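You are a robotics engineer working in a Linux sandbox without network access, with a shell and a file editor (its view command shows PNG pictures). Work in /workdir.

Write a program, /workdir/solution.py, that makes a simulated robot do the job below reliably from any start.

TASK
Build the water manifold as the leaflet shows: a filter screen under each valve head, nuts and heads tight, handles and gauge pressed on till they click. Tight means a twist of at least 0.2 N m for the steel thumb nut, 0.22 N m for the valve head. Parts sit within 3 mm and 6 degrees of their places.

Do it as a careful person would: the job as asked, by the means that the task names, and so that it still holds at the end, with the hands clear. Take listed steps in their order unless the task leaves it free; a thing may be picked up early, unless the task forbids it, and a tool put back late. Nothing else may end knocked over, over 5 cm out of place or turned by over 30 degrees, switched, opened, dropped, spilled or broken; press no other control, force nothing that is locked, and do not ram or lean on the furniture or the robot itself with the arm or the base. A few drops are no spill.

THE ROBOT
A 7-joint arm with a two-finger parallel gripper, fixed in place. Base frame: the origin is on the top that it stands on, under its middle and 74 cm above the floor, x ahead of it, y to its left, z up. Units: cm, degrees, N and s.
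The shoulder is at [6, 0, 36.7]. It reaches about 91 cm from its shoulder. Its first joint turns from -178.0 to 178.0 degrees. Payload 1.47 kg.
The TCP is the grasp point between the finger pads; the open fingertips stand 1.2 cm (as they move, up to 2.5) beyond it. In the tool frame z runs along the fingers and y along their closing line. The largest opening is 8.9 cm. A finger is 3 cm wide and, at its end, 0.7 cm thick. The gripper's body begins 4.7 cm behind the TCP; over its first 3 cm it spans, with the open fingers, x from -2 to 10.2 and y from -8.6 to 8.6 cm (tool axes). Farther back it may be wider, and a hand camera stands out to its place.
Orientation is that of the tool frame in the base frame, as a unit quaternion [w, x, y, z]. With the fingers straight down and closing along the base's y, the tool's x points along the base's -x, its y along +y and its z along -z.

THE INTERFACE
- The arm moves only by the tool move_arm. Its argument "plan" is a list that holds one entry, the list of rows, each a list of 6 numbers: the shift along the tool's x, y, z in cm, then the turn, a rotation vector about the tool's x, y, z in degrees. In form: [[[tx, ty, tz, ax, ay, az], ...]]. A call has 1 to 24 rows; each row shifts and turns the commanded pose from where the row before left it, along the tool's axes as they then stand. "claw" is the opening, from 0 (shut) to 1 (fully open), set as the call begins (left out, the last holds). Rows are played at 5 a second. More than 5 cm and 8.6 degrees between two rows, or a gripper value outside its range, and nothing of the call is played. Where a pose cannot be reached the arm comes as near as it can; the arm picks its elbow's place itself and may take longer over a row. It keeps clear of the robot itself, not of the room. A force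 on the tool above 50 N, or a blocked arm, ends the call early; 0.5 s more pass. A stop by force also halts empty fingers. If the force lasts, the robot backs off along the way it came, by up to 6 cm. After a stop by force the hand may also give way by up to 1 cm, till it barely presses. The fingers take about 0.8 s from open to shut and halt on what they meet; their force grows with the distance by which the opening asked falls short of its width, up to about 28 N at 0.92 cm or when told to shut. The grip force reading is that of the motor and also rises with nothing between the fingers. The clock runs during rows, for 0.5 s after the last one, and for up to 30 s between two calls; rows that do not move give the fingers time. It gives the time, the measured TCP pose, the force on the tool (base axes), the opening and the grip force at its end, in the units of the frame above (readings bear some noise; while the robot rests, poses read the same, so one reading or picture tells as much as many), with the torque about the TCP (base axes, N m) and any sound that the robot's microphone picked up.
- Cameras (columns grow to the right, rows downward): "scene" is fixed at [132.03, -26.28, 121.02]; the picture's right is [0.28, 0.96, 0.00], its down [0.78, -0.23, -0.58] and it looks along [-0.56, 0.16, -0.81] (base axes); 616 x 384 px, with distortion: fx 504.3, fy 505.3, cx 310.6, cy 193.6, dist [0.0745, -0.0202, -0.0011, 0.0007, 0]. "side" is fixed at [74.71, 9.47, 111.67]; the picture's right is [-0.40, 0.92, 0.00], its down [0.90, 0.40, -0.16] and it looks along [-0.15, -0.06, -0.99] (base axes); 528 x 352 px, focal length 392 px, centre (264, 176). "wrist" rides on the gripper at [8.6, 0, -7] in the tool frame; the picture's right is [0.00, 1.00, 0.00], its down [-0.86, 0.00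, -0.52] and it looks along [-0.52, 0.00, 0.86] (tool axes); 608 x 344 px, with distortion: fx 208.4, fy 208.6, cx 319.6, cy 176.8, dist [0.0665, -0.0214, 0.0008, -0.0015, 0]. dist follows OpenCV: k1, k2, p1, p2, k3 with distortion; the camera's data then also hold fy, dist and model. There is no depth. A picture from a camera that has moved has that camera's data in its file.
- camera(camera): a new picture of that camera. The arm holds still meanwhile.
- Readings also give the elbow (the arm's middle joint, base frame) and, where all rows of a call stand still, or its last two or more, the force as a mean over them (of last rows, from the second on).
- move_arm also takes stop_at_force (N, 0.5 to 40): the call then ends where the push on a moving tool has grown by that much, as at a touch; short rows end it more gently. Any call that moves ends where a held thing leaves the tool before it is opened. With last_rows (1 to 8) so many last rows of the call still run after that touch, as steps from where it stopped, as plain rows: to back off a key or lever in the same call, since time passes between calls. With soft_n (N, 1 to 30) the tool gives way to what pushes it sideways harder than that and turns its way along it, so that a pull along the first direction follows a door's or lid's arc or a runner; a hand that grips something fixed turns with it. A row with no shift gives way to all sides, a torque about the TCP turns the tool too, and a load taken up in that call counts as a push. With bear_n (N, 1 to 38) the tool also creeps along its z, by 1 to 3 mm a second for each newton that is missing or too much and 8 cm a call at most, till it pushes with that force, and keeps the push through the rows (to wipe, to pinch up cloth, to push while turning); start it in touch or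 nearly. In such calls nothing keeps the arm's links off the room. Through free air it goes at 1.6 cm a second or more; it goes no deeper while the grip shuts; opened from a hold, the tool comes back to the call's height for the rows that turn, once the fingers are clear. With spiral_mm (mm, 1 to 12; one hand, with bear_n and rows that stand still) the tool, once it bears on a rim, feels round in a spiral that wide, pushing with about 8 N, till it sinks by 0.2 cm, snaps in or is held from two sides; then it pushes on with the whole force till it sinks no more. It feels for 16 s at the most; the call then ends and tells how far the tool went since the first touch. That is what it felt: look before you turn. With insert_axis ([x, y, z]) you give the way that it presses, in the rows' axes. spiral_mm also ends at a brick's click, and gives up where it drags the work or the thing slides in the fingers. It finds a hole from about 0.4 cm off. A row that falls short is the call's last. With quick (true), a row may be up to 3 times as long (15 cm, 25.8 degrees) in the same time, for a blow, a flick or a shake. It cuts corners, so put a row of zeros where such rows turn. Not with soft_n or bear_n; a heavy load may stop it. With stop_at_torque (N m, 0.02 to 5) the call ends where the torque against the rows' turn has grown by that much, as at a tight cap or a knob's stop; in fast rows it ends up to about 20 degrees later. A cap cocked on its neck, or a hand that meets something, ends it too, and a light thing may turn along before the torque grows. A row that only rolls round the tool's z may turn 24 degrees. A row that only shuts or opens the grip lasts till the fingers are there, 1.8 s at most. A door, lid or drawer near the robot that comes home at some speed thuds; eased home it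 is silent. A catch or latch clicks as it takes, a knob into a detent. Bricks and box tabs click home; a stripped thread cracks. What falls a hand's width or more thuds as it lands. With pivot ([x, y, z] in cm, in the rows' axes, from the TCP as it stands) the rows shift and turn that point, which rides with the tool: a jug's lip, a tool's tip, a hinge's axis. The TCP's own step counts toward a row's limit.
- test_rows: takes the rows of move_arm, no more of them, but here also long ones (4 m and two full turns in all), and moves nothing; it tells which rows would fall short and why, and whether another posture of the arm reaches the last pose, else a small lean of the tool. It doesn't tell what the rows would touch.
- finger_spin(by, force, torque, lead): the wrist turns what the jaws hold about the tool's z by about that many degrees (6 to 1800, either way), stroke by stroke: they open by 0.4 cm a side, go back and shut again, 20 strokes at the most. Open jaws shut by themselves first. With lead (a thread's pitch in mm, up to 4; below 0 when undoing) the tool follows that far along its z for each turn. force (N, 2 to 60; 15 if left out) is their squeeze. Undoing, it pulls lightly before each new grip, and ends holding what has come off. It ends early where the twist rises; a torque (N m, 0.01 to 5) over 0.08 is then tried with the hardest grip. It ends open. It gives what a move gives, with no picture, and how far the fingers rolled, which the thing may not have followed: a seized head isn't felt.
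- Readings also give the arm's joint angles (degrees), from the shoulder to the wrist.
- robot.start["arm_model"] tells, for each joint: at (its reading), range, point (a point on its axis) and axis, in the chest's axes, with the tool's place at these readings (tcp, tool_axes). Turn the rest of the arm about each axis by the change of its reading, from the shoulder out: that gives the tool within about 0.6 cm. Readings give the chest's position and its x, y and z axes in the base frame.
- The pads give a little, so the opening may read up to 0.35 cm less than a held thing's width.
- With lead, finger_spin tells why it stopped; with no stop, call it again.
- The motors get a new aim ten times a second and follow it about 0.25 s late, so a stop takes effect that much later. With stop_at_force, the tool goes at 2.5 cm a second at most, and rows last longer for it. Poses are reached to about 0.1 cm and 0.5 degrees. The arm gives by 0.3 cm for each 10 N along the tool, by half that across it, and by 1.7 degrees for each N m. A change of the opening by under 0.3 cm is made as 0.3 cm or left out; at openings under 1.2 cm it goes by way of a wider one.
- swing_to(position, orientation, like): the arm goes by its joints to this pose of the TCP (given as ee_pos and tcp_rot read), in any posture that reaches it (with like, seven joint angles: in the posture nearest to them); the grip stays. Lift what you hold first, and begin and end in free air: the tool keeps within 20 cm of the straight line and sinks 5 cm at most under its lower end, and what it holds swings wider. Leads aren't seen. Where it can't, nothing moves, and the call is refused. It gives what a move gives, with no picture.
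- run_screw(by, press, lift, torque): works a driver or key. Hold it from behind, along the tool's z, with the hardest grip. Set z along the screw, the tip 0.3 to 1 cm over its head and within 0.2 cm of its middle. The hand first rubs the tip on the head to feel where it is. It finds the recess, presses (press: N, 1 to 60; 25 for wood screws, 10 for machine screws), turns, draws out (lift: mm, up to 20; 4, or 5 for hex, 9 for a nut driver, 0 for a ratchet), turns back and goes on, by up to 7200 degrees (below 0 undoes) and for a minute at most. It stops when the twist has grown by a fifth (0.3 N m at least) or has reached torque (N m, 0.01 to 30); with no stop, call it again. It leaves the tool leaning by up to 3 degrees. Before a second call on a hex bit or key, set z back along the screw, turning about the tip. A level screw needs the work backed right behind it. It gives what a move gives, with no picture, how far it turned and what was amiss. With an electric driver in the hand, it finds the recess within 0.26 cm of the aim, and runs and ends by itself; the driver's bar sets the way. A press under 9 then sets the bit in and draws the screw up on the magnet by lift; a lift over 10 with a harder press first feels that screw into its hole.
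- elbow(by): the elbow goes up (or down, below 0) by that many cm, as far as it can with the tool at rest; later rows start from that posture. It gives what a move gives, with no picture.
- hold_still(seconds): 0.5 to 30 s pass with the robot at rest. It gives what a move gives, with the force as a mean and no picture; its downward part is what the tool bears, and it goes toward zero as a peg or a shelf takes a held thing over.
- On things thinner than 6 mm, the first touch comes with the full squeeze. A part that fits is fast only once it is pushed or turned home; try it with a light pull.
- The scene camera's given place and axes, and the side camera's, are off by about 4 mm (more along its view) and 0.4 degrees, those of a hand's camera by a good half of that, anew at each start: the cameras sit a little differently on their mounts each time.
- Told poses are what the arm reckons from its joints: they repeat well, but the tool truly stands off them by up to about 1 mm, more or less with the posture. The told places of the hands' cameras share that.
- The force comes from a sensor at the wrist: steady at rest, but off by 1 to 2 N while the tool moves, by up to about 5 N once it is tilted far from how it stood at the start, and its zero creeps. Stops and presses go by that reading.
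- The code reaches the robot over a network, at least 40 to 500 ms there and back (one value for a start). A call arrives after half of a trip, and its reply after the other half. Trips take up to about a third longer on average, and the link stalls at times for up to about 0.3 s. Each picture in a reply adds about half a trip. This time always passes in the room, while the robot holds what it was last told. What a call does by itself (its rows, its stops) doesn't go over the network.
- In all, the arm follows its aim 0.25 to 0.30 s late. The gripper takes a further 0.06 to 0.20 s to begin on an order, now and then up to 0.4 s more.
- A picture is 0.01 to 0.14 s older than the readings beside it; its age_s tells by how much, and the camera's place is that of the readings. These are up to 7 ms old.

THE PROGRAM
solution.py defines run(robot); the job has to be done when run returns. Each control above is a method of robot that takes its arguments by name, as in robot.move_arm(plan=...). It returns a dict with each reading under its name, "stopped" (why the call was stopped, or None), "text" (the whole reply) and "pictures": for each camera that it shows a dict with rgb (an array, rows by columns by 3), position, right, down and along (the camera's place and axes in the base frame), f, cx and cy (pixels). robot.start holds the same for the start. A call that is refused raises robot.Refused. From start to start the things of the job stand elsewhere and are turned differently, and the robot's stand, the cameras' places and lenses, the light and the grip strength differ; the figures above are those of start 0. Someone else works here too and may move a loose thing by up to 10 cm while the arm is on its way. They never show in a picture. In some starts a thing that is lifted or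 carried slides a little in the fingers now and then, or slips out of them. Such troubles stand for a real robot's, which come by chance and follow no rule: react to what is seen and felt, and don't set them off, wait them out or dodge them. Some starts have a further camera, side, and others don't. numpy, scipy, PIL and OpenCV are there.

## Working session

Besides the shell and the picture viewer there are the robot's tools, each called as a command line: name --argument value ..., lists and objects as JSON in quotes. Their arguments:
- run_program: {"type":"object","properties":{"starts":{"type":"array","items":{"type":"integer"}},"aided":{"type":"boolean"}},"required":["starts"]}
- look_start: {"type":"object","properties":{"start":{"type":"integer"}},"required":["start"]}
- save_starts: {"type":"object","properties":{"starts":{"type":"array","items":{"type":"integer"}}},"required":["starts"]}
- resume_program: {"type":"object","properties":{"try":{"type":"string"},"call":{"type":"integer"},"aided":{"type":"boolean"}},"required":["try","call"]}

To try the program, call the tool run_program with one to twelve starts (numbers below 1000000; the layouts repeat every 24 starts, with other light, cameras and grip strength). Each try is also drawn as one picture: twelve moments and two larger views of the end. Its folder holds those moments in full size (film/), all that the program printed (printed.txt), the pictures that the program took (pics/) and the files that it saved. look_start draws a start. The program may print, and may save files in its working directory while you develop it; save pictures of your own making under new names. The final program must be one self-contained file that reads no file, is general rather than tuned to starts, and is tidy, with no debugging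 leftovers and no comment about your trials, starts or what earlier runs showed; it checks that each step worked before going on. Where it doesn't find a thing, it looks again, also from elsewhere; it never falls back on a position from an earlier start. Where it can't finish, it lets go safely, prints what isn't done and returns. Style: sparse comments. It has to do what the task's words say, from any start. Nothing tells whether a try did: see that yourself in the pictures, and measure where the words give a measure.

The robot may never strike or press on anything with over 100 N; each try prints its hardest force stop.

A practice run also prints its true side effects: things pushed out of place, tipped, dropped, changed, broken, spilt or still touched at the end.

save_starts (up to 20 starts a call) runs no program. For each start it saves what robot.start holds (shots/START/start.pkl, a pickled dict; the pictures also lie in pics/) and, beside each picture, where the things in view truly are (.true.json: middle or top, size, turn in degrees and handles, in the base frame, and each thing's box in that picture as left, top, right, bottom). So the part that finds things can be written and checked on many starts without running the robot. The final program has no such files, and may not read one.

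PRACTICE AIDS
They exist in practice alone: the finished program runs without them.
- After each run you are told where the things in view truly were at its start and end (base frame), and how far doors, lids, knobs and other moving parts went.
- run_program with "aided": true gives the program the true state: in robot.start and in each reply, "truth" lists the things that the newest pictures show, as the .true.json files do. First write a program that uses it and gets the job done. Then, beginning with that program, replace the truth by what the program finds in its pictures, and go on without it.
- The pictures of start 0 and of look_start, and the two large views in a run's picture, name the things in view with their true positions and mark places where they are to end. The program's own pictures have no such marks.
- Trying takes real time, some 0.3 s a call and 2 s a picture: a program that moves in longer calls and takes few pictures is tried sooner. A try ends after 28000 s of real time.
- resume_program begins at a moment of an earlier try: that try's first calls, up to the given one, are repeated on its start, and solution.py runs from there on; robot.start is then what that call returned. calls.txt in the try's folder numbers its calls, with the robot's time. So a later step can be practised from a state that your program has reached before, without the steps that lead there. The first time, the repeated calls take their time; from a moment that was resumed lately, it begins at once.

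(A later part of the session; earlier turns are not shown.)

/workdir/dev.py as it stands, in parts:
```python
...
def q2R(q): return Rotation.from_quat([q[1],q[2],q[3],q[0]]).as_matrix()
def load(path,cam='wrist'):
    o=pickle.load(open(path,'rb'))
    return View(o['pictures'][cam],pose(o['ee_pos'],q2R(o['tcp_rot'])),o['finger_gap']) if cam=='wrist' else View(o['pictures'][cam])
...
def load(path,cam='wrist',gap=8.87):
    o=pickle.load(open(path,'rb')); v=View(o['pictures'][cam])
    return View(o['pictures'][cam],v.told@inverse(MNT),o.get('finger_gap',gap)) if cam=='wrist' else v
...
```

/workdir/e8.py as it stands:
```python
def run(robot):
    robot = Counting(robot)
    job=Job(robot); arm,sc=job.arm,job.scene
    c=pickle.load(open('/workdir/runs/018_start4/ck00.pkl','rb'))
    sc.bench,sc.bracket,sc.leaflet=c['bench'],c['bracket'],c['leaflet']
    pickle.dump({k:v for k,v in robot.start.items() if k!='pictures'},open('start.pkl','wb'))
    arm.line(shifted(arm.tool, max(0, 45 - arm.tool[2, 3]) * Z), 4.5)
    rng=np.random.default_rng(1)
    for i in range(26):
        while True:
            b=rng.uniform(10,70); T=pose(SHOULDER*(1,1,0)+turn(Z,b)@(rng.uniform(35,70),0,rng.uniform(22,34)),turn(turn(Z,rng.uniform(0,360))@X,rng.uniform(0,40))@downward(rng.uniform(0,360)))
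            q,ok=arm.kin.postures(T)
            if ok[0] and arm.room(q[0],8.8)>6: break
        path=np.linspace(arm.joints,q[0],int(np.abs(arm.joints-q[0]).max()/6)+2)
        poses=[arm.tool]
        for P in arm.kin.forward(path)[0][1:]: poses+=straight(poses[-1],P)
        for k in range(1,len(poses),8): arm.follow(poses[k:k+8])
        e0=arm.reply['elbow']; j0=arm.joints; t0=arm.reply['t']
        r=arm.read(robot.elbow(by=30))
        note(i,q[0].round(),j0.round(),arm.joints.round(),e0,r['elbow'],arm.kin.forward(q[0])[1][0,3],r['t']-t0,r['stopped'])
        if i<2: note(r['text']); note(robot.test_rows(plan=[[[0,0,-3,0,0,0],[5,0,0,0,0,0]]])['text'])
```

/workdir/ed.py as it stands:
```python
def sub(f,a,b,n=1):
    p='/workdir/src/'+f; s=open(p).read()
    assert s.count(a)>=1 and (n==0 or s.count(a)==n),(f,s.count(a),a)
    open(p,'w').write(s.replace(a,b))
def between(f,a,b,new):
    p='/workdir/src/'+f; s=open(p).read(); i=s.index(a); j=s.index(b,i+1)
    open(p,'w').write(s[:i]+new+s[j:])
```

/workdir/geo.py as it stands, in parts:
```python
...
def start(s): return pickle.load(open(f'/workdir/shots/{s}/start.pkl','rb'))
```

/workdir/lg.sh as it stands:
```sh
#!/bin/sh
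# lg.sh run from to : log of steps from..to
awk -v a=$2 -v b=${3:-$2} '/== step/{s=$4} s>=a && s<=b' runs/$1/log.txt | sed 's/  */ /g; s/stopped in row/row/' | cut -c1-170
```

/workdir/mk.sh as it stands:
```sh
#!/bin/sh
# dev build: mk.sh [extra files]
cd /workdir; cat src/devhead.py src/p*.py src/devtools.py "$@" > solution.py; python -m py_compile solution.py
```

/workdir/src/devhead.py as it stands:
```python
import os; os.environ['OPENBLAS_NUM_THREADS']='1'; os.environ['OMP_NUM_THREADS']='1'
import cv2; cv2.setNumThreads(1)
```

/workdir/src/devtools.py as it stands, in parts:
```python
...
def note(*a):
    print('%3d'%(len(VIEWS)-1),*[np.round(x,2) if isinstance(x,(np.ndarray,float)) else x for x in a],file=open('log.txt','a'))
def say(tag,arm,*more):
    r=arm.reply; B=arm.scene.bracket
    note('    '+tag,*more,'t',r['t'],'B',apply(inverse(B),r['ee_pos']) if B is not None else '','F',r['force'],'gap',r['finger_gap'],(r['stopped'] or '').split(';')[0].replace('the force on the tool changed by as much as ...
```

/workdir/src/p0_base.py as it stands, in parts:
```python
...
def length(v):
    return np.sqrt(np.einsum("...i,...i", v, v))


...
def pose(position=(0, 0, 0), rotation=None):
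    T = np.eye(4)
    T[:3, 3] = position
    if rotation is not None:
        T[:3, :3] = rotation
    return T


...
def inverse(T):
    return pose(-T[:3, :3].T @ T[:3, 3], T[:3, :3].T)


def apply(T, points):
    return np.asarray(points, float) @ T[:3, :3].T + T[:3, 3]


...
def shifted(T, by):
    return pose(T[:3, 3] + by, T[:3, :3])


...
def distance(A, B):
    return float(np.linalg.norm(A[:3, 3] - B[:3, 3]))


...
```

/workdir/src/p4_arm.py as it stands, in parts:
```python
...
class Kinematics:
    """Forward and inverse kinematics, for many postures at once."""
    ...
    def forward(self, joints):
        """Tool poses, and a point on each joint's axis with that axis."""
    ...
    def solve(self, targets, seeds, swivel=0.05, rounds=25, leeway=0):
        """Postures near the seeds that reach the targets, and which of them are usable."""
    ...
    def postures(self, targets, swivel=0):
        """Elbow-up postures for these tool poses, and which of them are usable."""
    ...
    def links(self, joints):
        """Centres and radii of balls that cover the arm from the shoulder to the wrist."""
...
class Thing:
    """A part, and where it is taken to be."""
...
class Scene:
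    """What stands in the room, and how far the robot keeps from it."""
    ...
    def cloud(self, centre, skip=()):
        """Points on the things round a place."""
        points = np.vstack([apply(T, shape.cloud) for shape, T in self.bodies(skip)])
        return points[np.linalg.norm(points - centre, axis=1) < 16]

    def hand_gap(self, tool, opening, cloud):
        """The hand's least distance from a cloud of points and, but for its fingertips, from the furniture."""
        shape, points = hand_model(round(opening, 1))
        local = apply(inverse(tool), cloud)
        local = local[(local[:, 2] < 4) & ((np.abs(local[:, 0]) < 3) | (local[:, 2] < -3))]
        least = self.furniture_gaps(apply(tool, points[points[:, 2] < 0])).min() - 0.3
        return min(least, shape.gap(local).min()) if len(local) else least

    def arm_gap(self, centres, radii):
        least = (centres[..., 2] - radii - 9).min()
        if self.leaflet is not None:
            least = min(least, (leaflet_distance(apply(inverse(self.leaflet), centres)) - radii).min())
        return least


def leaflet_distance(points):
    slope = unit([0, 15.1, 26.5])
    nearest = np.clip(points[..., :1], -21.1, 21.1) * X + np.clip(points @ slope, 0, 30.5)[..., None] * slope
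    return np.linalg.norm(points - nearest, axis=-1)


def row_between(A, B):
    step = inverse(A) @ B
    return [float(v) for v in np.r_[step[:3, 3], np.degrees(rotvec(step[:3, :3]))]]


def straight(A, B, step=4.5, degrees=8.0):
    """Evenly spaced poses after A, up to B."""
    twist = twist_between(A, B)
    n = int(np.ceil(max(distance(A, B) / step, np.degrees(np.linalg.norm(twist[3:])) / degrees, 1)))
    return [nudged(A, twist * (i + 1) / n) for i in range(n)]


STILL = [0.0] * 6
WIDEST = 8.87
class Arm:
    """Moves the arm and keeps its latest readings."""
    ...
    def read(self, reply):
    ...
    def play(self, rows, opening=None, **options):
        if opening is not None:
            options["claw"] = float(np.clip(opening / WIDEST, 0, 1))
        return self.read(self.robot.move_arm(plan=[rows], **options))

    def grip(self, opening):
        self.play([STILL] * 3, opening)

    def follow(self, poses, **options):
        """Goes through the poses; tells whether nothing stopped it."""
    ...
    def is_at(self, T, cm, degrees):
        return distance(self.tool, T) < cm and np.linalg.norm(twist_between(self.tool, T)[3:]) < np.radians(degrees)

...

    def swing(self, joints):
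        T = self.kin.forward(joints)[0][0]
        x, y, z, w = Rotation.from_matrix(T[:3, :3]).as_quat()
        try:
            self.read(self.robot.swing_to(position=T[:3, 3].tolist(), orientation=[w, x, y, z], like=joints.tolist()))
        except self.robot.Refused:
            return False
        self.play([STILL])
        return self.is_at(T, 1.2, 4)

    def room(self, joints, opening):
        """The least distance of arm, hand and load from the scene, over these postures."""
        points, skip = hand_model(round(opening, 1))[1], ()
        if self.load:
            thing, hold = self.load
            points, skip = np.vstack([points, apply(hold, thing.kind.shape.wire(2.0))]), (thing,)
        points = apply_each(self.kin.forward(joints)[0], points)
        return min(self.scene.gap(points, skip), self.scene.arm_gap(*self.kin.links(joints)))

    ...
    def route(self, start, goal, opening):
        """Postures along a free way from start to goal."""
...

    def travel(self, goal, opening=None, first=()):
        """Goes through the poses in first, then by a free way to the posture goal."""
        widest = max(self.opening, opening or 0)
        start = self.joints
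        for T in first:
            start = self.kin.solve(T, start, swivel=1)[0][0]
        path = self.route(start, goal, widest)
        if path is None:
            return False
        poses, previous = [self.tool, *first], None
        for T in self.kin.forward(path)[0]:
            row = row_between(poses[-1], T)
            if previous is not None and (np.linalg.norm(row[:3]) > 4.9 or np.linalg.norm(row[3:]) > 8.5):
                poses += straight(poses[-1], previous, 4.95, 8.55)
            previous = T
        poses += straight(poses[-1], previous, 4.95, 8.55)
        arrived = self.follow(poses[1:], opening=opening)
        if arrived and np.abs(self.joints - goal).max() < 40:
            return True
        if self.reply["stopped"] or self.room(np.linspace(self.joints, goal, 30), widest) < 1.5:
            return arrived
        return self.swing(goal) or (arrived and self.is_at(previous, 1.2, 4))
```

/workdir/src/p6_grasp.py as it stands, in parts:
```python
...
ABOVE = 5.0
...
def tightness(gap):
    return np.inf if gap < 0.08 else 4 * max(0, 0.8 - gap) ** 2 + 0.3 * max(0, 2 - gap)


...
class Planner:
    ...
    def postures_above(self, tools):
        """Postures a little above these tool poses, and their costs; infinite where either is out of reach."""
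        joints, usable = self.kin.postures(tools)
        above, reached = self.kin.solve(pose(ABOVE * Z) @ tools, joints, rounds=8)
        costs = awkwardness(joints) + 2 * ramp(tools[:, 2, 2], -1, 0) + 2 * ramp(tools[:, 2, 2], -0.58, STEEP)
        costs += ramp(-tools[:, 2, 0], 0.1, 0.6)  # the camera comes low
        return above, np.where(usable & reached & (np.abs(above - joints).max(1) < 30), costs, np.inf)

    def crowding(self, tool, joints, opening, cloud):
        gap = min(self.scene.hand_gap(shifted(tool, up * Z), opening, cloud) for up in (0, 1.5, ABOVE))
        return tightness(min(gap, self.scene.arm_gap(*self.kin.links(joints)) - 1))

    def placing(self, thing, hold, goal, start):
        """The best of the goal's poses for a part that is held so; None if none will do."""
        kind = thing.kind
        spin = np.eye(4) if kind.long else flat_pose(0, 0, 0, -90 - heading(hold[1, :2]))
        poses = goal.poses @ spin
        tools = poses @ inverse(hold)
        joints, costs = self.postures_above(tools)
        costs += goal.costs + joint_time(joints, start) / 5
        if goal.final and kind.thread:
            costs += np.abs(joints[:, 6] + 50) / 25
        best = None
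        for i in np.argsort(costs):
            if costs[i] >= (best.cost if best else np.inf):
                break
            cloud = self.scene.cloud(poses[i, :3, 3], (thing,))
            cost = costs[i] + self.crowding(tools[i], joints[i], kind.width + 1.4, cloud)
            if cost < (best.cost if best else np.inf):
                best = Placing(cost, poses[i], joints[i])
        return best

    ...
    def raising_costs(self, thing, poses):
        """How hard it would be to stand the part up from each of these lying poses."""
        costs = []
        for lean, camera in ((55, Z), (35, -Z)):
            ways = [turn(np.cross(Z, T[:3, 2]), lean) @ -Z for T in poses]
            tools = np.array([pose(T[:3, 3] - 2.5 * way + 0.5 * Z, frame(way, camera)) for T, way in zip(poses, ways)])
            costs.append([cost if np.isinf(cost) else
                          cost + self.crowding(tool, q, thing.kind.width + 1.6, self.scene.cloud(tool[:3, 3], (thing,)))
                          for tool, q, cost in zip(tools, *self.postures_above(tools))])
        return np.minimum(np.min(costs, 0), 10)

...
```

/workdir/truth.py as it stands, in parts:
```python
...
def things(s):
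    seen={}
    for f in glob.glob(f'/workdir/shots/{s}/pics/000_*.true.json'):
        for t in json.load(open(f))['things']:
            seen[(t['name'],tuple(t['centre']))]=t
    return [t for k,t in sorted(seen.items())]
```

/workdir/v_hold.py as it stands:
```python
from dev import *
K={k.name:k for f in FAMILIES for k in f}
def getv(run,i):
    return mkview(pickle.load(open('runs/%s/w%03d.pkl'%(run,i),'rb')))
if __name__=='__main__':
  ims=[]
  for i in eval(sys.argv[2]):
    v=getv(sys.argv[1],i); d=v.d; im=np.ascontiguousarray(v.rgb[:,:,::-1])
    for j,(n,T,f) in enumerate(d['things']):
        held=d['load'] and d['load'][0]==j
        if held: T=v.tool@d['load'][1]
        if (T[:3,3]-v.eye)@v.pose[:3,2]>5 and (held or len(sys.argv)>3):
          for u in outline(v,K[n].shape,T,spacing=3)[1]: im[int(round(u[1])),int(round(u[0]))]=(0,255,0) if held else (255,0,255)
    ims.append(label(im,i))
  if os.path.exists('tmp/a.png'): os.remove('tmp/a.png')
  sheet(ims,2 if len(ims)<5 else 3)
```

```bash
cd /workdir && sed 's/  */ /g; s/\. / /g' runs/019_start4/log.txt | cut -c1-250 | head -70
```

```text
 -1 0 [ 39 39 0 80 9 51 -118.] [ 4 52 54 77 -40 59 -93.] [ 22 42 24 79 -12 52 -107.] [30.81, 5.99, 52.1] [26.59, 10.52, 55.41] [23.54 14.14 56.18] 1.5 None
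 -1 t: 17.9
ee_pos: [57.85, 44.42, 23.67]
tcp_rot: [0.008, 0.239, 0.965, 0.107]
force: [0.3, -0.6, -0.4]
ft_torque: [0.13, 0.02, 0.0]
finger_gap: 8.88
grasp_force: 0.1
joint angles: [21.7, 41.6, 24.0, 79.3, -11.6, 51.7, -107.1]
elbow: [26.59, 10.52, 55.41]
out of reach, approached as far as the arm can: row 1
chest position: [0.03, 0.0, 36.7]
chest axes: [[1.0, 0.0, 0.0], [0.0, 1.0, 0.0], [0.0, 0.0, 1.0]]
 -1 every row is in reach
 -1 1 [ 31 38 -0 75 -4 72 -113.] [ 19 39 18 75 -15 73 -106.] [ 19 39 18 75 -16 73 -106.] [26.51, 8.7, 56.41] [26.5, 8.79, 56.4] [24.94 11.4 56.66] 1.1 None
 -1 t: 21.1
ee_pos: [60.33, 31.09, 25.67]
tcp_rot: [0.003, 0.3, 0.953, -0.047]
force: [0.5, -0.3, -0.4]
ft_torque: [0.04, 0.07, -0.02]
finger_gap: 8.88
grasp_force: 0.0
joint angles: [19.0, 38.8, 17.9, 74.7, -15.5, 72.6, -106.4]
elbow: [26.5, 8.79, 56.4]
out of reach, approached as far as the arm can: row 1
chest position: [0.03, 0.0, 36.7]
chest axes: [[1.0, 0.0, 0.0], [0.0, 1.0, 0.0], [0.0, 0.0, 1.0]]
 -1 every row is in reach
 -1 2 [ 20 11 0 104 3 84 27.] [ 23 11 -3 104 4 84 26.] [ 23 11 -3 104 4 84 26.] [15.9, 3.89, 64.49] [15.9, 3.89, 64.49] [16.14 3.78 64.44] 1.1 None
 -1 3 [66 31 0 81 6 72 75.] [59 31 9 81 1 72 77.] [59 31 9 81 1 72 77.] [15.5, 17.21, 59.0] [15.5, 17.21, 59.0] [14.09 17.89 59.09] 1.0 None
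 -1 4 [ 46 -25 -0 154 -26 34 95.] [ 48 -25 -2 154 -28 35 97.] [ 48 -25 -2 154 -28 35 97.] [1.0, -6.01, 65.41] [1.0, -6.01, 65.41] [ 0.57 -5.64 65.41] 1.1 None
 -1 5 [ 3 21 0 99 26 71 45.] [ 22 23 -23 98 34 74 40.] [ 22 23 -23 98 34 74 40.] [21.49, 4.09, 61.8] [21.49, 4.09, 61.8] [21.55 0.72 62.09] 1.0 None
 -1 6 [ 53 7 -0 109 -13 80 146.] [ 66 7 -14 108 -12 80 144.] [ 66 7 -14 108 -12 80 144.] [10.81, 7.51, 65.09] [10.81, 7.51, 65.09] [11.35 6.95 65.15] 1.0 None
 -1 7 [19 28 -0 86 -1 59 91.] [ 35 29 -21 85 11 60 84.] [ 35 30 -21 85 11 60 84.] [22.3, 9.2, 59.8] [22.38, 9.21, 59.8] [23.36 6.01 60.14] 1.1 None
 -1 8 [ 36 -36 -0 163 -42 37 -35.] [ 46 -37 -10 162 -49 41 -30.] [ 46 -37 -10 162 -49 41 -30.] [-2.61, -10.38, 63.2] [-2.61, -10.39, 63.31] [-4.56 -7.76 63.41] 1.0 None
 -1 9 [ 21 18 0 97 6 62 -155.] [ 46 20 -29 96 17 64 -162.] [ 46 20 -29 96 17 64 -162.] [17.91, 8.6, 62.6] [17.91, 8.6, 62.6] [19.02 5.02 63.01] 1.1 None
 -1 10 [ 60 -3 0 134 33 32 63.] [ 79 -4 -20 135 31 31 64.] [ 79 -4 -20 135 31 31 64.] [8.3, 2.71, 66.3] [8.3, 2.71, 66.3] [ 7.8 3.02 66.26] 1.0 None
 -1 11 [ 52 -17 0 136 17 64 -70.] [ 93 -22 -38 137 2 61 -57.] [ 79 -19 -25 137 8 62 -62.] [9.62, -7.02, 65.39] [7.19, -5.39, 65.92] [ 3.83 -2.77 66.25] 1.3 None
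 -1 12 [ 49 -11 0 142 11 42 -110.] [ 81 -13 -32 142 0 42 -102.] [ 81 -13 -32 142 0 42 -102.] [8.29, -2.9, 66.19] [8.29, -2.9, 66.19] [ 5.6 -0.49 66.46] 1.0 None
 -1 13 [ 18 11 -0 123 -28 26 -114.] [ 60 14 -42 123 -8 23 -128.] [ 60 14 -42 123 -8 23 -128.] [14.6, 7.81, 64.11] [14.6, 7.81, 64.11] [16.16 3.32 64.49] 1.0 None
 -1 14 [ 58 41 0 59 9 100 -13.] [ 76 44 -33 58 28 104 -22.] [ 70 42 -21 58 21 102 -19.] [14.7, 22.2, 54.5] [15.92, 21.3, 54.98] [18.25 19.54 55.54] 1.2 None
 -1 15 [ 67 -5 0 138 12 41 144.] [104 -6 -36 138 6 40 148.] [104 -6 -36 138 6 41 148.] [8.81, 1.9, 66.3] [8.81, 1.9, 66.3] [ 7.11 2.55 66.34] 1.1 None
 -1 16 [ 54 11 -0 112 -3 83 -109.] [ 82 13 -31 113 2 82 -114.] [ 82 12 -31 113 2 82 -114.] [10.1, 10.3, 64.31] [9.99, 10.31, 64.29] [12.38 8.73 64.44] 1.0 None
 -1 17 [ 76 24 -0 91 -26 60 118.] [117 35 -54 92 7 56 97.] [105 28 -36 92 -7 56 106.] [0.9, 19.19, 58.9] [4.48, 17.9, 60.5] [10.22 16.31 61.24] 1.3 None
 -1 18 [ 53 22 -0 104 -5 62 8.] [ 70 23 -19 104 3 62 2.] [ 70 23 -19 104 3 62 2.] [13.1, 14.41, 61.81] [13.1, 14.41, 61.81] [15.43 12.56 61.99] 1.0 None
 -1 19 [ 43 23 -0 105 -21 37 4.] [ 63 24 -22 105 -6 35 -5.] [ 63 24 -22 105 -6 35 -5.] [15.21, 13.89, 61.38] [15.21, 13.89, 61.38] [17.9 11.17 61.61] 1.0 None
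 -1 20 [ 69 6 -0 123 -4 47 167.] [106 8 -38 123 3 47 162.] [106 8 -38 123 3 47 162.] [6.92, 8.59, 65.19] [6.92, 8.59, 65.19] [ 9.01 7.72 65.29] 1.1 None
 -1 21 [ 21 1 0 135 7 29 24.] [ 67 1 -47 135 8 29 23.] [ 67 1 -47 135 8 29 23.] [11.12, 2.38, 65.9] [11.12, 2.38, 65.9] [11.28 1.97 65.93] 1.0 None
 -1 22 [45 40 0 65 6 89 65.] [ 65 45 -35 64 28 93 54.] [ 60 43 -25 64 21 91 58.] [18.6, 20.19, 54.52] [19.7, 19.0, 55.01] [22.27 16.2 55.67] 1.5 None
 -1 23 [ 45 40 -0 80 -25 90 -51.] [ 53 40 -12 81 -19 88 -55.] [ 53 40 -12 81 -19 88 -55.] [20.69, 17.49, 55.8] [20.71, 17.5, 55.72] [22.28 16 55.83] 1.0 None
 -1 24 [ 55 11 0 117 0 51 -54.] [ 53 12 2 117 -1 51 -54.] [ 53 12 2 117 -1 51 -54.] [12.48, 8.89, 64.4] [12.5, 8.91, 64.3] [12.34 8.99 64.37] 1.0 None
 -1 25 [ 82 12 -0 104 -23 88 -139.] [ 66 13 17 103 -25 90 -137.] [ 66 13 17 103 -25 90 -137.] [9.1, 11.09, 64.09] [9.1, 11.09, 64.09] [ 7.55 11.13 64.26] 1.0 None
```

```bash
cd /workdir && cat > t_ik.py <<'E'
from dev import *
np.set_printoptions(suppress=True,linewidth=200,precision=1)
def trace(run):
    out=[]; f=open('runs/%s/trace.pkl'%run,'rb')
    while True:
        try: out.append(pickle.load(f))
        except EOFError: return out
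def tool(r): return pose(r['ee_pos'],q2R(r['tcp_rot']))
if __name__=='__main__':
  st=pickle.load(open('runs/019_start4/start.pkl','rb')); kin=Kinematics(st); prev=st; data=[]
  for n,name,k,r in trace('019_start4'):
    if name=='move_arm': data.append((np.array(prev['joint angles']),k['plan'][0],np.array(r['joint angles'])))
    if 'joint angles' in r: prev=r
  def sim(q,rows,sub=1):
    T=kin.forward(q)[0][0]
    for row in rows:
        N=T@pose(row[:3],cv2.Rodrigues(np.radians(row[3:]))[0])
        for P in straight(T,N,5/sub,9/sub): q=kin.solve(P,q,swivel=1)[0][0]
        T=N
    return q
  for q0,rows,q1 in data[:40]:
    print(len(rows),q0,(q1-q0)[2].round(1),[(sim(q0,rows,s)-q1)[2].round(1) for s in (1,4)])
E
python t_ik.py | sed 's/np.float64//g; s/  */ /g'
```

```text
4 [-49.7 -17.6 29.6 133.6 9.7 62.1 154.1] -3.5 [(0.7), (0.6)]
9 [-49.7 -19.9 26.1 114.4 8.6 83.6 154.1] -0.6 [(0.8), (0.9)]
9 [-38.6 -9.9 25.5 108.3 9.4 78.1 106.1] 3.0 [(1.2), (1.3)]
9 [-30.3 0.6 28.5 102.3 8.5 72.2 59.6] 10.9 [(-3.2), (-3.1)]
9 [-27. 13.6 39.4 96.1 1.3 66.5 16.8] 6.9 [(1.2), (1.2)]
9 [-18.3 27.4 46.3 90.5 -10.8 60.9 -23.6] 5.8 [(-0.5), (-0.6)]
7 [ -7. 42.6 52.1 83.5 -28.5 58.9 -61.9] 1.5 [(0.9), (0.8)]
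6 [ 21.7 41.6 24. 79.3 -11.6 51.7 -107.1] -6.0 [(-0.6), (-0.6)]
9 [ 19. 38.8 17.9 74.7 -15.5 72.6 -106.4] -7.9 [(-0.4), (-0.4)]
9 [ 20.8 29.3 10. 84.6 -8.2 76.7 -60.9] -7.3 [(-0.5), (-0.5)]
8 [ 22.4 19.4 2.7 95.5 -1.7 80.3 -14.5] -5.3 [(-0.4), (-0.3)]
9 [ 22.9 10.9 -2.6 104.4 3.6 83.7 26.3] 5.8 [(2.6), (2.6)]
9 [40.6 20.9 3.2 92.8 3.4 77.6 51.2] 5.6 [(-0.3), (-0.4)]
2 [56.7 30.4 8.8 81.8 1. 72.8 75. ] 0.6 [(-0.0), (-0.0)]
9 [58.7 31.3 9.4 81. 0.8 71.5 77.2] -8.3 [(-0.9), (-0.7)]
6 [ 53.3 -3.7 1.1 126. -16. 48.5 88.2] -3.4 [(0.7), (0.8)]
9 [ 48.3 -25.4 -2.3 153.7 -27.8 34.7 96.8] -21.0 [(-3.1), (-1.5)]
3 [ 32.9 13.2 -23.3 109.3 20.2 65. 51.3] 0.2 [(-0.6), (-0.2)]
9 [ 22.2 23. -23.1 98.3 33.6 74.4 39.6] 2.2 [(-1.1), (-1.0)]
9 [ 43. 16.3 -20.9 103.1 14.7 77. 85.3] 5.1 [(-0.8), (-0.6)]
3 [ 61.5 9. -15.8 107.3 -6.2 79.6 132.1] 2.0 [(-0.2), (-0.2)]
9 [ 65.5 7.4 -13.8 108.4 -11.7 80.4 144.2] -7.5 [(2.3), (2.7)]
2 [ 40. 27.1 -21.3 88. 8. 61.3 90.4] 0.5 [(-0.0), (0.0)]
9 [ 35. 29.6 -20.7 84.9 11.1 60.2 83.9] 3.7 [(-0.6), (-0.6)]
9 [ 37.3 11.3 -17. 106.6 -3.3 53.5 51. ] 3.1 [(-0.7), (-0.7)]
9 [ 38.6 -1.7 -13.9 121.7 -14.2 49.3 27.7] 2.7 [(-0.7), (-0.7)]
9 [ 40.5 -14.9 -11.2 137.1 -26.3 45.3 4.6] -0.1 [(1.7), (1.6)]
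6 [ 45.3 -28.2 -11.3 152.1 -40.8 42.6 -16.2] 1.2 [(-0.3), (-0.3)]
9 [ 46.5 -36.8 -10.1 161.9 -49.3 41.3 -29.6] -12.2 [(-0.6), (-0.5)]
9 [ 54.1 -17. -22.3 136.4 -34.1 51.7 -73.3] -8.1 [(-1.6), (-1.1)]
6 [ 54.3 5.3 -30.4 112.7 -4.5 56.6 -127.3] 1.1 [(2.3), (2.7)]
9 [ 45.9 20.2 -29.3 96.1 16.9 64.2 -162.4] -0.1 [(-2.0), (-1.9)]
9 [ 54.5 16. -29.4 104.1 22.2 57.6 -115.9] -2.3 [(1.3), (1.4)]
9 [ 65.3 11.9 -31.7 111.4 27.5 52.4 -69.8] 2.4 [(-2.0), (-1.9)]
9 [ 72.5 5.8 -29.3 120.3 30.1 44.3 -22.2] 4.5 [(-1.6), (-1.5)]
7 [ 77.6 0.3 -24.8 128.4 30.3 37. 27.5] 5.2 [(-1.1), (-1.0)]
9 [ 79.3 -3.6 -19.6 134.7 31.2 31. 64.2] -8.5 [(5.0), (4.9)]
9 [ 85.2 -9.2 -28.1 135.3 22.6 41.6 19.9] -5.0 [(0.7), (0.6)]
8 [ 88.8 -15.4 -33.1 135.9 12.2 52.4 -22.2] -4.5 [(0.4), (0.3)]
9 [ 79. -19.1 -25.1 136.8 7.9 61.8 -62.4] -5.7 [(-0.8), (-0.8)]
```

```bash
cd /workdir && cat > t_gap.py <<'E'
from v_hold import *
np.set_printoptions(suppress=True,linewidth=200,precision=1)
def world(run,ck=0):
    c=pickle.load(open('runs/%s/ck%02d.pkl'%(run,ck),'rb')); sc=Scene(); sc.bench,sc.bracket,sc.leaflet=c['bench'],c['bracket'],c['leaflet']
    for n,T,f in c['things']: sc.things.append(Thing(K[n],T)); sc.things[-1].fitted=f
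    class R: start=c['start']
    return sc,Arm(R,sc)
def world_at(run,i):
    sc,arm=world(run); d=getv(run,i).d; sc.things=[]; sc.bracket=d['bracket']
    for n,T,f in d['things']: sc.things.append(Thing(K[n],T)); sc.things[-1].fitted=f
    arm.joints,arm.tool,arm.opening=d['joints'],d['tool'],d['gap']
    if d['load']: arm.load=sc.things[d['load'][0]],d['load'][1]
    return sc,arm
if __name__=='__main__':
  for r in sorted(glob.glob('runs/01[78]_*')):
    run=r[5:]; sc,arm=world(run); G=[]
    for i,f in enumerate(sorted(glob.glob(r+'/w*.pkl'))):
        d=pickle.load(open(f,'rb')); q=d['joints']; q0=arm.kin.postures(d['tool'])[0][0]
        e,e0=arm.kin.forward(q)[1][0,3],arm.kin.forward(q0)[1][0,3]
        G.append((sc.arm_gap(*arm.kin.links(q)),sc.arm_gap(*arm.kin.links(q0)),e0[2]-e[2],i,q,q0))
    print(run,'sag pct',np.percentile([g[2] for g in G],[50,75,90,97,100]))
    for g in sorted(G,key=lambda g:g[0])[:3]:
        if g[0]<2.5: print('    ',np.array(g[:3]),*g[3:])
E
python t_gap.py | sed 's/  */ /g'
```

```text
017_start0 sag pct [0. 0.3 0.8 1.4 7.4]
017_start10 sag pct [0.1 0.4 0.6 1.4 2.3]
 [2.4 3.6 0.6] 89 [ 19.9 47.5 16.9 152.7 -13.8 -66.3 -21.1] [ 36.9 45.8 0.4 151.8 -17.3 -69.3 -7.1]
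 [2.4 3.5 0.5] 90 [ 19.4 47.4 16.8 152.6 -14.7 -65.6 -21. ] [ 36.2 45.8 0.4 151.6 -18.6 -68.7 -7.1]
017_start3 sag pct [0.1 0.4 0.8 1.4 2. ]
017_start6 sag pct [0.1 0.4 1.4 2.3 3.8]
 [0.9 4.7 2.3] 79 [ -81.4 29.7 53.9 147.1 34.1 24.6 -131.2] [ -24.9 18. 0.1 143.4 64.6 42.3 -151.7]
 [1.1 4.9 2.3] 78 [ -81.3 29.3 54.1 147.2 35.4 24.2 -131.9] [ -24.7 17.7 0.1 143.5 65. 42.1 -151.7]
018_start1 sag pct [0.2 0.9 1.3 1.4 1.4]
018_start11 sag pct [0.1 0.4 0.8 1.6 3.3]
 [2.4 3.1 0.3] 29 [-27.6 55.1 11.2 113.6 2.5 -46.8 5.5] [-19.2 54.4 0.1 113.7 -1.7 -46.8 17.2]
018_start14 sag pct [0. 0.3 1.2 3.2 7.6]
 [-0.6 3.9 5.7] 41 [-113.2 74. 51.3 81.6 1.7 61.1 -112.8] [ -78.9 58.9 0.1 78. 53.1 77. -138.3]
018_start15 sag pct [0. 0.2 0.7 1.7 2.9]
 [2. 1.5 0.1] 79 [-76.3 42. 8.4 135. 10.8 -42.5 -8.2] [-69.1 41.6 -0.3 135.3 5.6 -42.1 0.3]
018_start21 sag pct [0.1 0.5 1.4 3. 6.2]
 [2.1 1.7 0.5] 46 [-21.5 56.2 -16.2 76.5 37.2 50.2 80.7] [-32.7 54.7 0.1 77.8 20.4 45.7 88.8]
 [2.1 1.7 0.5] 47 [-21.8 56.4 -15.8 76.1 37.2 50.7 80.7] [-32.7 54.9 0.1 77.3 20.8 46.3 88.6]
 [2.2 2.3 0. ] 129 [ 52.9 51.1 -6.8 154. -0.2 -80.2 6.3] [ 45.5 50.9 -0. 153.9 0.3 -80.3 0.1]
018_start22 sag pct [0.1 0.3 0.6 1.4 4. ]
018_start23 sag pct [0. 0.2 0.8 2.4 4.3]
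 [ 2.3 2.2 -0. ] 105 [ -44.1 57.8 -0.9 79.8 57.1 69.6 -101.5] [ -44.8 57.9 0.2 79.7 56.3 69.3 -101.3]
018_start4 sag pct [0.1 0.3 1. 2.5 2.9]
018_start5 sag pct [-0. 0.1 0.2 0.7 1.7]
018_start7 sag pct [ 0.1 0.3 1.7 6.4 19.1]
 [-3.8 9.4 18. ] 79 [-175.4 -66.3 121. 140. -76.1 -89.5 7.9] [ -36.7 13.2 0.2 151.6 84.9 36.3 -155.1]
 [-3.7 9.4 19.1] 80 [-173.8 -68.7 119.5 139.3 -75.6 -92. 9.2] [ -36.5 13. 0.2 151.4 83.4 36.3 -153.6]
 [ 1.4 10.3 11.3] 54 [-60.5 71.7 54.7 117.6 -3.1 -10.6 -77.2] [ -8.6 43.5 0.4 108.1 109.1 36.7 -145.9]
018_start8 sag pct [ 0.1 0.6 1.9 5.9 10.2]
 [1.4 2.9 0.9] 26 [-29. 55.6 20.3 117.5 11.2 -52. -4.2] [-12.4 53.1 -0.3 118.2 5.3 -50.2 16.2]
 [1.5 2.4 0.3] 47 [ 6.9 56. 9.5 113.1 15.6 -43.1 -13.7] [ 14.5 55.3 -0.4 113.8 10.8 -41.9 -2.4]
 [1.8 2.8 0.3] 46 [ 6.4 55.4 10.1 113.7 15.9 -42.9 -14.2] [ 14.4 54.6 -0.4 114.5 10.6 -41.5 -2.2]
018_start9 sag pct [0.1 0.3 0.9 1.9 3.6]
 [2.1 2.1 0.1] 115 [ -84.1 68.8 -0.4 62.2 53.1 86.9 -136.6] [ -84.3 68.7 0.1 62.4 52.7 86.6 -136.5]
 [2.3 2.2 0.2] 129 [ 29.4 52.6 -9.5 159.8 26.6 -78.7 25.2] [ 19.5 52.1 -1.3 159. 27.1 -81.8 17.6]
```

```bash
cd /workdir && python - <<'E'
s=open('e8.py').read()
s=s.replace("range(26)","range(20)").replace("""        r=arm.read(robot.elbow(by=30))
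""","""        ok=arm.swing(q[0]); r=arm.reply
""").replace("e0,r['elbow'],arm.kin.forward(q[0])[1][0,3],","ok,np.ptp(arm.kin.forward(np.linspace(j0,q[0],20))[0][:,:3,3],axis=0),").replace("if i<2:","if 0:")
open('e8.py','w').write(s)
E
./mk.sh e8.py
```

```text
(no output)
```

run_program --starts '[4]' --aided true

```text
start 4: the program ran to its end; ended at 192 s after 104 calls; force stops 0; side effects: none; picture: runs/020_start4/film.png
truly, at the start (base frame, cm): manifold bracket middle [45.2, 3.2, 4.5], turned 138.0 degrees; hot water bar middle [60.3, -23.7, 3.4], turned 138.0 degrees; cold water bar middle [67.6, -20.3, 3.4], turned 135.0 degrees; clamp bar middle [74.2, -15.4, 1.9], turned -132.0 degrees; clamp bar middle [81.6, -13.7, 1.9], turned -164.0 degrees; filter screen middle [27.7, 26.2, 2.5], turned 135.0 degrees; filter screen middle [31.7, 13.8, 2.5], turned -121.0 degrees; filter screen middle [36.8, 20.4, 2.5], turned -151.0 degrees; filter screen middle [16.9, 24.4, 2.5], turned -55.0 degrees; steel thumb nut middle [65.3, 11.4, 1.2], turned -52.0 degrees; steel thumb nut middle [65.4, -0.8, 2.1], turned -43.0 degrees; valve head middle [29.3, 41.0, 2.8], turned 113.0 degrees; valve head middle [27.2, 2.1, 2.8], turned -73.0 degrees; valve head middle [37.7, -6.7, 2.8], turned 122.0 degrees; valve head middle [17.4, 33.2, 2.8], turned 21.0 degrees; red valve handle middle [23.3, 6.4, 2.1], turned 154.0 degrees
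truly, at the end (base frame, cm): manifold bracket middle [45.2, 3.2, 4.5], turned 138.0 degrees; hot water bar middle [60.3, -23.7, 3.4], turned 138.0 degrees; cold water bar middle [67.6, -20.3, 3.4], turned 135.0 degrees; clamp bar middle [74.2, -15.4, 1.9], turned -132.0 degrees; clamp bar middle [81.6, -13.7, 1.9], turned -164.0 degrees; filter screen middle [27.7, 26.2, 2.5], turned 135.0 degrees; filter screen middle [31.7, 13.8, 2.5], turned -121.0 degrees; filter screen middle [36.8, 20.4, 2.5], turned -151.0 degrees; filter screen middle [16.9, 24.4, 2.5], turned -55.0 degrees; steel thumb nut middle [65.3, 11.4, 1.2], turned -52.0 degrees; steel thumb nut middle [65.4, -0.8, 2.1], turned -43.0 degrees; valve head middle [29.3, 41.0, 2.8], turned 113.0 degrees; valve head middle [27.2, 2.1, 2.8], turned -73.0 degrees; valve head middle [37.7, -6.7, 2.8], turned 122.0 degrees; valve head middle [17.4, 33.2, 2.8], turned 21.0 degrees; red valve handle middle [23.3, 6.4, 2.1], turned 154.0 degrees
```

```bash
cd /workdir && sed 's/  */ /g; s/\. / /g' runs/020_start4/log.txt | cut -c1-250 | head -70; grep -c swing runs/018*/calls.txt
```

```text
 -1 0 [ 39 39 0 80 9 51 -118.] [ 4 53 54 78 -41 59 -93.] [ 37 39 2 80 7 51 -118.] True [2.44 0.33 4.23] 3.0 None
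 -1 1 [ 31 38 -0 75 -4 72 -113.] [ 34 38 -4 75 -1 72 -114.] [ 32 38 -1 75 -3 72 -113.] True [0.12 0.06 0.05] 2.1 None
 -1 2 [ 20 11 0 104 3 84 27.] [ 40 12 -22 104 7 84 24.] [ 20 11 1 104 3 84 27.] True [0.03 0.02 0.17] 2.3 None
 -1 3 [66 31 0 81 6 72 75.] [55 32 15 81 -2 72 79.] [64 31 2 81 4 72 75.] True [0.04 0.05 0.23] 2.1 None
 -1 4 [ 46 -25 -0 154 -26 34 95.] [ 54 -26 -8 153 -32 36 99.] [ 47 -25 -1 154 -27 35 96.] True [0.07 0.01 0.04] 2.1 None
 -1 5 [ 3 21 0 99 26 71 45.] [ 21 23 -22 98 33 74 40.] [ 3 21 0 99 25 71 45.] True [0.1 0.1 0.34] 2.4 None
 -1 6 [ 53 7 -0 109 -13 80 146.] [ 43 7 10 108 -14 81 147.] [ 51 7 2 109 -14 80 146.] True [0.06 0.05 0.05] 2.1 None
 -1 7 [19 28 -0 86 -1 59 91.] [23 28 -5 85 2 59 89.] [19 28 -0 85 -1 59 91.] True [0.03 0.02 0.02] 2.0 None
 -1 8 [ 36 -36 -0 163 -42 37 -35.] [ 33 -36 3 162 -39 36 -37.] [ 35 -36 1 163 -40 36 -36.] True [0.1 0.07 0.06] 2.0 None
 -1 9 [ 21 18 0 97 6 62 -155.] [ 37 19 -18 97 12 63 -159.] [ 21 18 -0 97 6 62 -155.] True [0.04 0.05 0.23] 2.3 None
 -1 10 [ 60 -3 0 134 33 32 63.] [ 48 -3 12 134 33 32 63.] [ 48 -3 12 134 34 32 62.] True [0.04 0.01 0.05] 2.0 None
 -1 11 [ 52 -17 0 136 17 64 -70.] [ 52 -17 -0 136 16 64 -70.] [ 52 -17 -0 136 16 64 -70.] True [0.03 0.02 0.03] 2.1 None
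 -1 12 [ 49 -11 0 142 11 42 -110.] [ 53 -12 -4 142 10 42 -110.] [ 48 -12 0 142 11 42 -110.] True [0.01 0 0.07] 2.0 None
 -1 13 [ 18 11 -0 123 -28 26 -114.] [ 30 11 -12 123 -24 25 -117.] [ 18 11 0 122 -27 26 -115.] True [0.02 0.09 0.08] 2.2 None
 -1 14 [ 58 41 0 59 9 100 -13.] [ 52 41 10 60 4 99 -10.] [ 57 40 2 60 8 100 -12.] True [0.01 0.04 0.09] 2.1 None
 -1 15 [ 67 -5 0 138 12 41 144.] [ 74 -5 -8 138 11 41 144.] [ 64 -5 3 138 12 41 143.] True [0.04 0.04 0.04] 2.1 None
 -1 16 [ 54 11 -0 112 -3 83 -109.] [ 52 11 2 112 -4 83 -109.] [ 52 11 2 112 -4 83 -109.] True [0.02 0.03 0.04] 1.9 None
 -1 17 [ 76 24 -0 91 -26 60 118.] [ 88 25 -15 91 -19 58 113.] [ 76 24 -0 90 -26 60 118.] True [0.07 0.04 0.23] 2.2 None
 -1 18 [ 53 22 -0 104 -5 62 8.] [ 44 22 11 104 -9 62 11.] [ 52 22 1 104 -5 62 8.] True [0.06 0.04 0.09] 2.1 None
 -1 19 [ 43 23 -0 105 -21 37 4.] [ 48 23 -5 105 -18 36 3.] [ 43 23 0 104 -21 37 4.] True [0.02 0.03 0.13] 2.1 None
runs/018_start1/calls.txt:1
runs/018_start11/calls.txt:8
runs/018_start14/calls.txt:14
runs/018_start15/calls.txt:5
runs/018_start21/calls.txt:11
runs/018_start22/calls.txt:5
runs/018_start23/calls.txt:8
runs/018_start4/calls.txt:3
runs/018_start5/calls.txt:3
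runs/018_start7/calls.txt:15
runs/018_start8/calls.txt:5
runs/018_start9/calls.txt:8
```

```bash
cd /workdir
python - <<'E'
from ed import *
f='p4_arm.py'
s=open('/workdir/src/'+f).read()
i=s.index("    def travel(self")
s=s[:i]+'''    def drift(self, postures):
        """How far the links would stray from these postures if led by rows, and the room they would have."""
        led = [self.joints]
        for T in self.kin.forward(postures)[0]:
            led.append(self.kin.solve(T, led[-1], swivel=1, rounds=5)[0][0])
        centres, radii = self.kin.links(np.array(led[1:]))
        return length(centres - self.kin.links(postures)[0]).max(1), self.scene.arm_gaps(centres, radii)

    def travel(self, goal, opening=None):
        """Goes by a free way to a posture: by rows, or by a swing where rows would let the elbow stray."""
        path = self.route(self.joints, goal, max(self.opening, opening or 0))
        if path is None:
            return False
        path = path[a_row_apart(self.kin.forward(path)[0])]
        tools, gaps = self.kin.forward(path)[0], self.scene.arm_gaps(*self.kin.links(path))
        done = 1
        while done < len(path):
            stray, room = self.drift(path[done:])
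            steady = np.cumprod((stray < 8) & (room > np.minimum(gaps[done:] - 0.7, 7))).sum()
            end = min(done + (steady or 3), len(path))
            if steady or not self.swing(path[end - 1]):
                if not steady and room[:3].min() < min(1, gaps[done - 1] - 0.2):
                    return False
                self.follow(tools[done:end], opening=opening)
                opening = None
            if self.reply["stopped"] or not self.is_at(tools[end - 1], 1.2, 4):
                say('travel fails', self, done, end, len(path), self.reply['text'].split('\\n')[9][:90], self.joints, path[end - 1].round())  #DEV
                if "blocked" in (self.reply["stopped"] or ""):
                    here = np.argmin([distance(self.tool, T) for T in tools[:end]])
                    self.follow(tools[:max(here, 1)][:-3:-1])
                return False
            done = end
        if opening is not None and abs(opening - self.opening) > 0.3:
            self.grip(opening)
        return True
'''
open('/workdir/src/'+f,'w').write(s)
between(f,"    def swing(self","    def room(self",'''    def swing(self, joints):
        """Tells whether the robot took the order."""
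        T = self.kin.forward(joints)[0][0]
        x, y, z, w = Rotation.from_matrix(T[:3, :3]).as_quat()
        try:
            self.read(self.robot.swing_to(position=T[:3, 3].tolist(), orientation=[w, x, y, z], like=joints.tolist()))
        except self.robot.Refused:
            note('     swing refused', self.joints, joints.round())  #DEV
            return False
        if not self.reply["stopped"]:
            self.play([STILL])
        return True

''')
between(f,"    def arm_gap(self","def leaflet_distance",'''    def arm_gaps(self, centres, radii):
        """For each posture's balls, their least distance from the leaflet and from the height of the parts."""
        gaps = centres[..., 2] - 9
        if self.leaflet is not None:
            gaps = np.minimum(gaps, leaflet_distance(apply(inverse(self.leaflet), centres)))
        return (gaps - radii).min(-1)


''')
sub(f,"self.scene.arm_gap(*self.kin.links(joints)))","self.scene.arm_gaps(*self.kin.links(joints)).min())")
sub(f,"STILL = [0.0] * 6",'''def a_row_apart(poses):
    """The numbers of as few of these close-set poses as rows can join."""
    picks = [0]
    for i in range(1, len(poses) - 1):
        row = np.array(row_between(poses[picks[-1]], poses[i + 1]))
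        if length(row[:3]) > 4.9 or length(row[3:]) > 8.5:
            picks.append(i)
    return picks + [len(poses) - 1]


STILL = [0.0] * 6''')
g='p6_grasp.py'
sub(g,'''    return np.inf if gap < 0.08 else 4 * max(0, 0.8 - gap) ** 2 + 0.3 * max(0, 2 - gap)
''','''    return np.where(gap < 0.08, np.inf, 4 * np.maximum(0, 0.8 - gap) ** 2 + 0.3 * np.maximum(0, 2 - gap))
''')
sub(g,'''        return above, np.where(''','''        costs += tightness(np.minimum(*(self.scene.arm_gaps(*self.kin.links(q)) for q in (joints, above))) - 0.7)
        return above, np.where(''')
between(g,"    def crowding(self","    def placing(self",'''    def crowding(self, tool, opening, cloud):
        return tightness(min(self.scene.hand_gap(shifted(tool, up * Z), opening, cloud) for up in (0, 1.5, ABOVE)))

''')
sub(g,"self.crowding(tools[i], joints[i], ","self.crowding(tools[i], ",2)
sub(g,'''cost + self.crowding(tool, q, thing.kind.width + 1.6, self.scene.cloud(tool[:3, 3], (thing,)))
                          for tool, q, cost in zip(tools, *self.postures_above(tools))])''','''cost + self.crowding(tool, thing.kind.width + 1.6, self.scene.cloud(tool[:3, 3], (thing,)))
                          for tool, cost in zip(tools, self.postures_above(tools)[1])])''')
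E
sed -i 's/arm_gap(\*arm.kin.links(q))/arm_gaps(*arm.kin.links(q))[0]/; s/arm_gap(\*arm.kin.links(q0))/arm_gaps(*arm.kin.links(q0))[0]/' t_gap.py
cat t_plan.py t2.sh; ./lg.sh 018_start5 3 | head -8; ./lg.sh 018_start5 2 | head -20
```

```text
from t_det import *
K={k.name:k for f in FAMILIES for k in f}
class R: pass
SEATS=[(HOT,0,BAR_Y),(COLD,0,-BAR_Y)]+[(k,x,0) for k in(CLAMPS,NUTS) for x in(STUD_X,-STUD_X)]+[(k,x,y) for k in(SCREENS,HEADS) for y in(BAR_Y,-BAR_Y) for x in(PORT_X,-PORT_X)]+[(k,x,y) for k,y in((REDS,BAR_Y),(BLUES,-BAR_Y)) for x in(PORT_X,-PORT_X)]+[(GAUGES,0,-BAR_Y)]
def world(L):
    d=pickle.load(open(f'tmp/det{L}.pkl','rb')); sc=Scene(); sc.bench=sc.bracket=d['bench']; sc.leaflet=d['leaflet']; sc.things=[Thing(K[n],T) for n,T,_ in d['things']]
    r=R(); r.start=pickle.load(open(f'shots/{L}/start.pkl','rb')); arm=Arm(r,sc); return sc,arm,Planner(arm,sc)
if __name__=='__main__':
  for L in eval(sys.argv[1]):
    sc,arm,pl=world(L); t0=time.time(); out=[]; n=0
    for kind,x,y in SEATS:
        seat=sc.bracket@flat_pose(x,y,0,90*(kind is CLAMPS))
        c=sorted([t for t in sc.of(kind) if not t.fitted],key=lambda t:length(t.pose[:3,3]))
        if not c: continue
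        t=c[0]
        for st in range(4):
            s='%s r%.0f t%.0f'%(kind.name,length((t.pose[:3,3]-SHOULDER)[:2]),angle(t.pose[:3,2],Z)); n+=1
            try: g=pl.plan(t,seat)
            except Trouble as e: out.append(s+' NONE'); break
            p=pl.placing(t,g.hold,g.goal,g.joints); arm.load=(t,g.hold); ok=arm.route(g.joints,p.joints,kind.width) is not None; arm.load=None
            if not ok: pickle.dump((g.joints,p.joints),open(f'tmp/nr{L}.pkl','wb'))
            gc=np.min(g.goal.costs)
            if g.cost-gc>float(sys.argv[2]) or not ok or gc>10: out.append(s+' c%.1f g%d tilt%.0f/%.0f roll%.0f op%.1f'%(g.cost-gc,round(angle(p.pose[:3,2],Z)),angle(g.tool[:3,2],-Z),angle((p.pose@inverse(g.hold))[:3,2],-Z),90-angle(g.tool[:3,1],Z),g.opening-kind.width)+' NOROUTE'*(not ok))
            t.pose=p.pose
            if g.goal.final: break
        t.pose=seat@pose((0,0,kind.home)); t.fitted=True
    print(L,n,'%.0fs'%(time.time()-t0),' | '.join(out))
(python $1 "range(0,24,2)" $2 > tmp/o1.txt 2>&1 & python $1 "range(1,24,2)" $2 > tmp/o2.txt 2>&1; wait); cat tmp/o1.txt tmp/o2.txt
 30 == step 3 clamp bar (-10.3, 0) call 83 t 206.9 wall 436 cpu 71 mem 204 things 20
 32 inspect clamp bar 2 6.5 0.62 clamp bar mp bar [-0.01 0.02 0.06] tilt 0/0
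 32 TROUBLE the clamp bar can't be gripped where it lies t 214.7 B [-37.9 -8.63 12.8 ] F [0.2, -0.3, 0.1] gap 8.88 
 34 inspect clamp bar 2 6.81 0.63 clamp bar mp bar [-0.01 0.04 0.04] tilt 0/0
 34 TROUBLE the clamp bar can't be gripped where it lies t 225.7 B [-37.9 -8.52 12.83] F [0.1, -0.2, 0.0] gap 8.88 
 36 inspect clamp bar 2 6.37 0.63 clamp bar mp bar [-0.01 0.02 0.06] tilt 0/0
 36 TROUBLE the clamp bar can't be gripped where it lies t 236.9 B [-37.89 -8.49 12.85] F [0.1, -0.2, -0.2] gap 8.88 
 38 inspect clamp bar 2 6.91 0.64 clamp bar mp bar [0.01 0.03 0.03] tilt 0/0
 24 == step 2 clamp bar (10.3, 0) call 66 t 169.5 wall 396 cpu 68 mem 204 things 20
 26 inspect clamp bar 2 4.84 0.54 clamp bar mp bar [-0.02 0.01 -0.03] tilt 0/0
 26 plan 1.78 final tilt 7.5 open 3.9 at [-33.97 -5.98 1.92] 0.0
 27 recheck [-0.02 -0.02 0. ] 0.77 mp bar [-0. 0.04 -0.02] tilt 0/0
 27 lower 0.0 [-0.03 -0.04] t 187.3 B [-33.75 -5.93 4.21] F [-0.3, -0.1, 0.1] gap 3.92 
 27 shut t 189.4 B [-33.75 -5.93 4.21] F [-0.2, -0.3, 0.2] gap 1.48 
 27 lifted t 191.2 B [-33.78 -6.01 9.21] F [-0.4, -0.3, -0.6] gap 1.48 
 28 hold False slip [-0.09 0.16] -1.0 sup 0.44 0.19 px 0.74 true mp bar [-0.07 0.04 0.01] tilt 0/0
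 28 carried t 195.2 B [10.25 0.26 13.33] F [0.5, -0.4, -0.3] gap 1.48 
 29 hold False slip [-0.09 0.12] -0.88 sup 0.53 0.11 px 0.38 true mp bar [-0.11 0.01 0.03] tilt 0/0
 29 align [0.07 0.02 0.05] 0.43
 29 lower 0.01 [0.06 0. ] t 203.2 B [10.33 0.13 8.45] F [0.4, -0.5, 0.8] gap 1.48 row 2: touch
 29 released t 205.1 B [10.33 0.15 8.43] F [0.1, -0.4, 0.3] gap 2.92 
 30 align [0.06 0.01 0.06] 0.42
 30 confirm 0.59 [-0.09 0. 6.1 ] -0.02 mp bar [-0.05 0.04 -0.06] tilt 0/0
```

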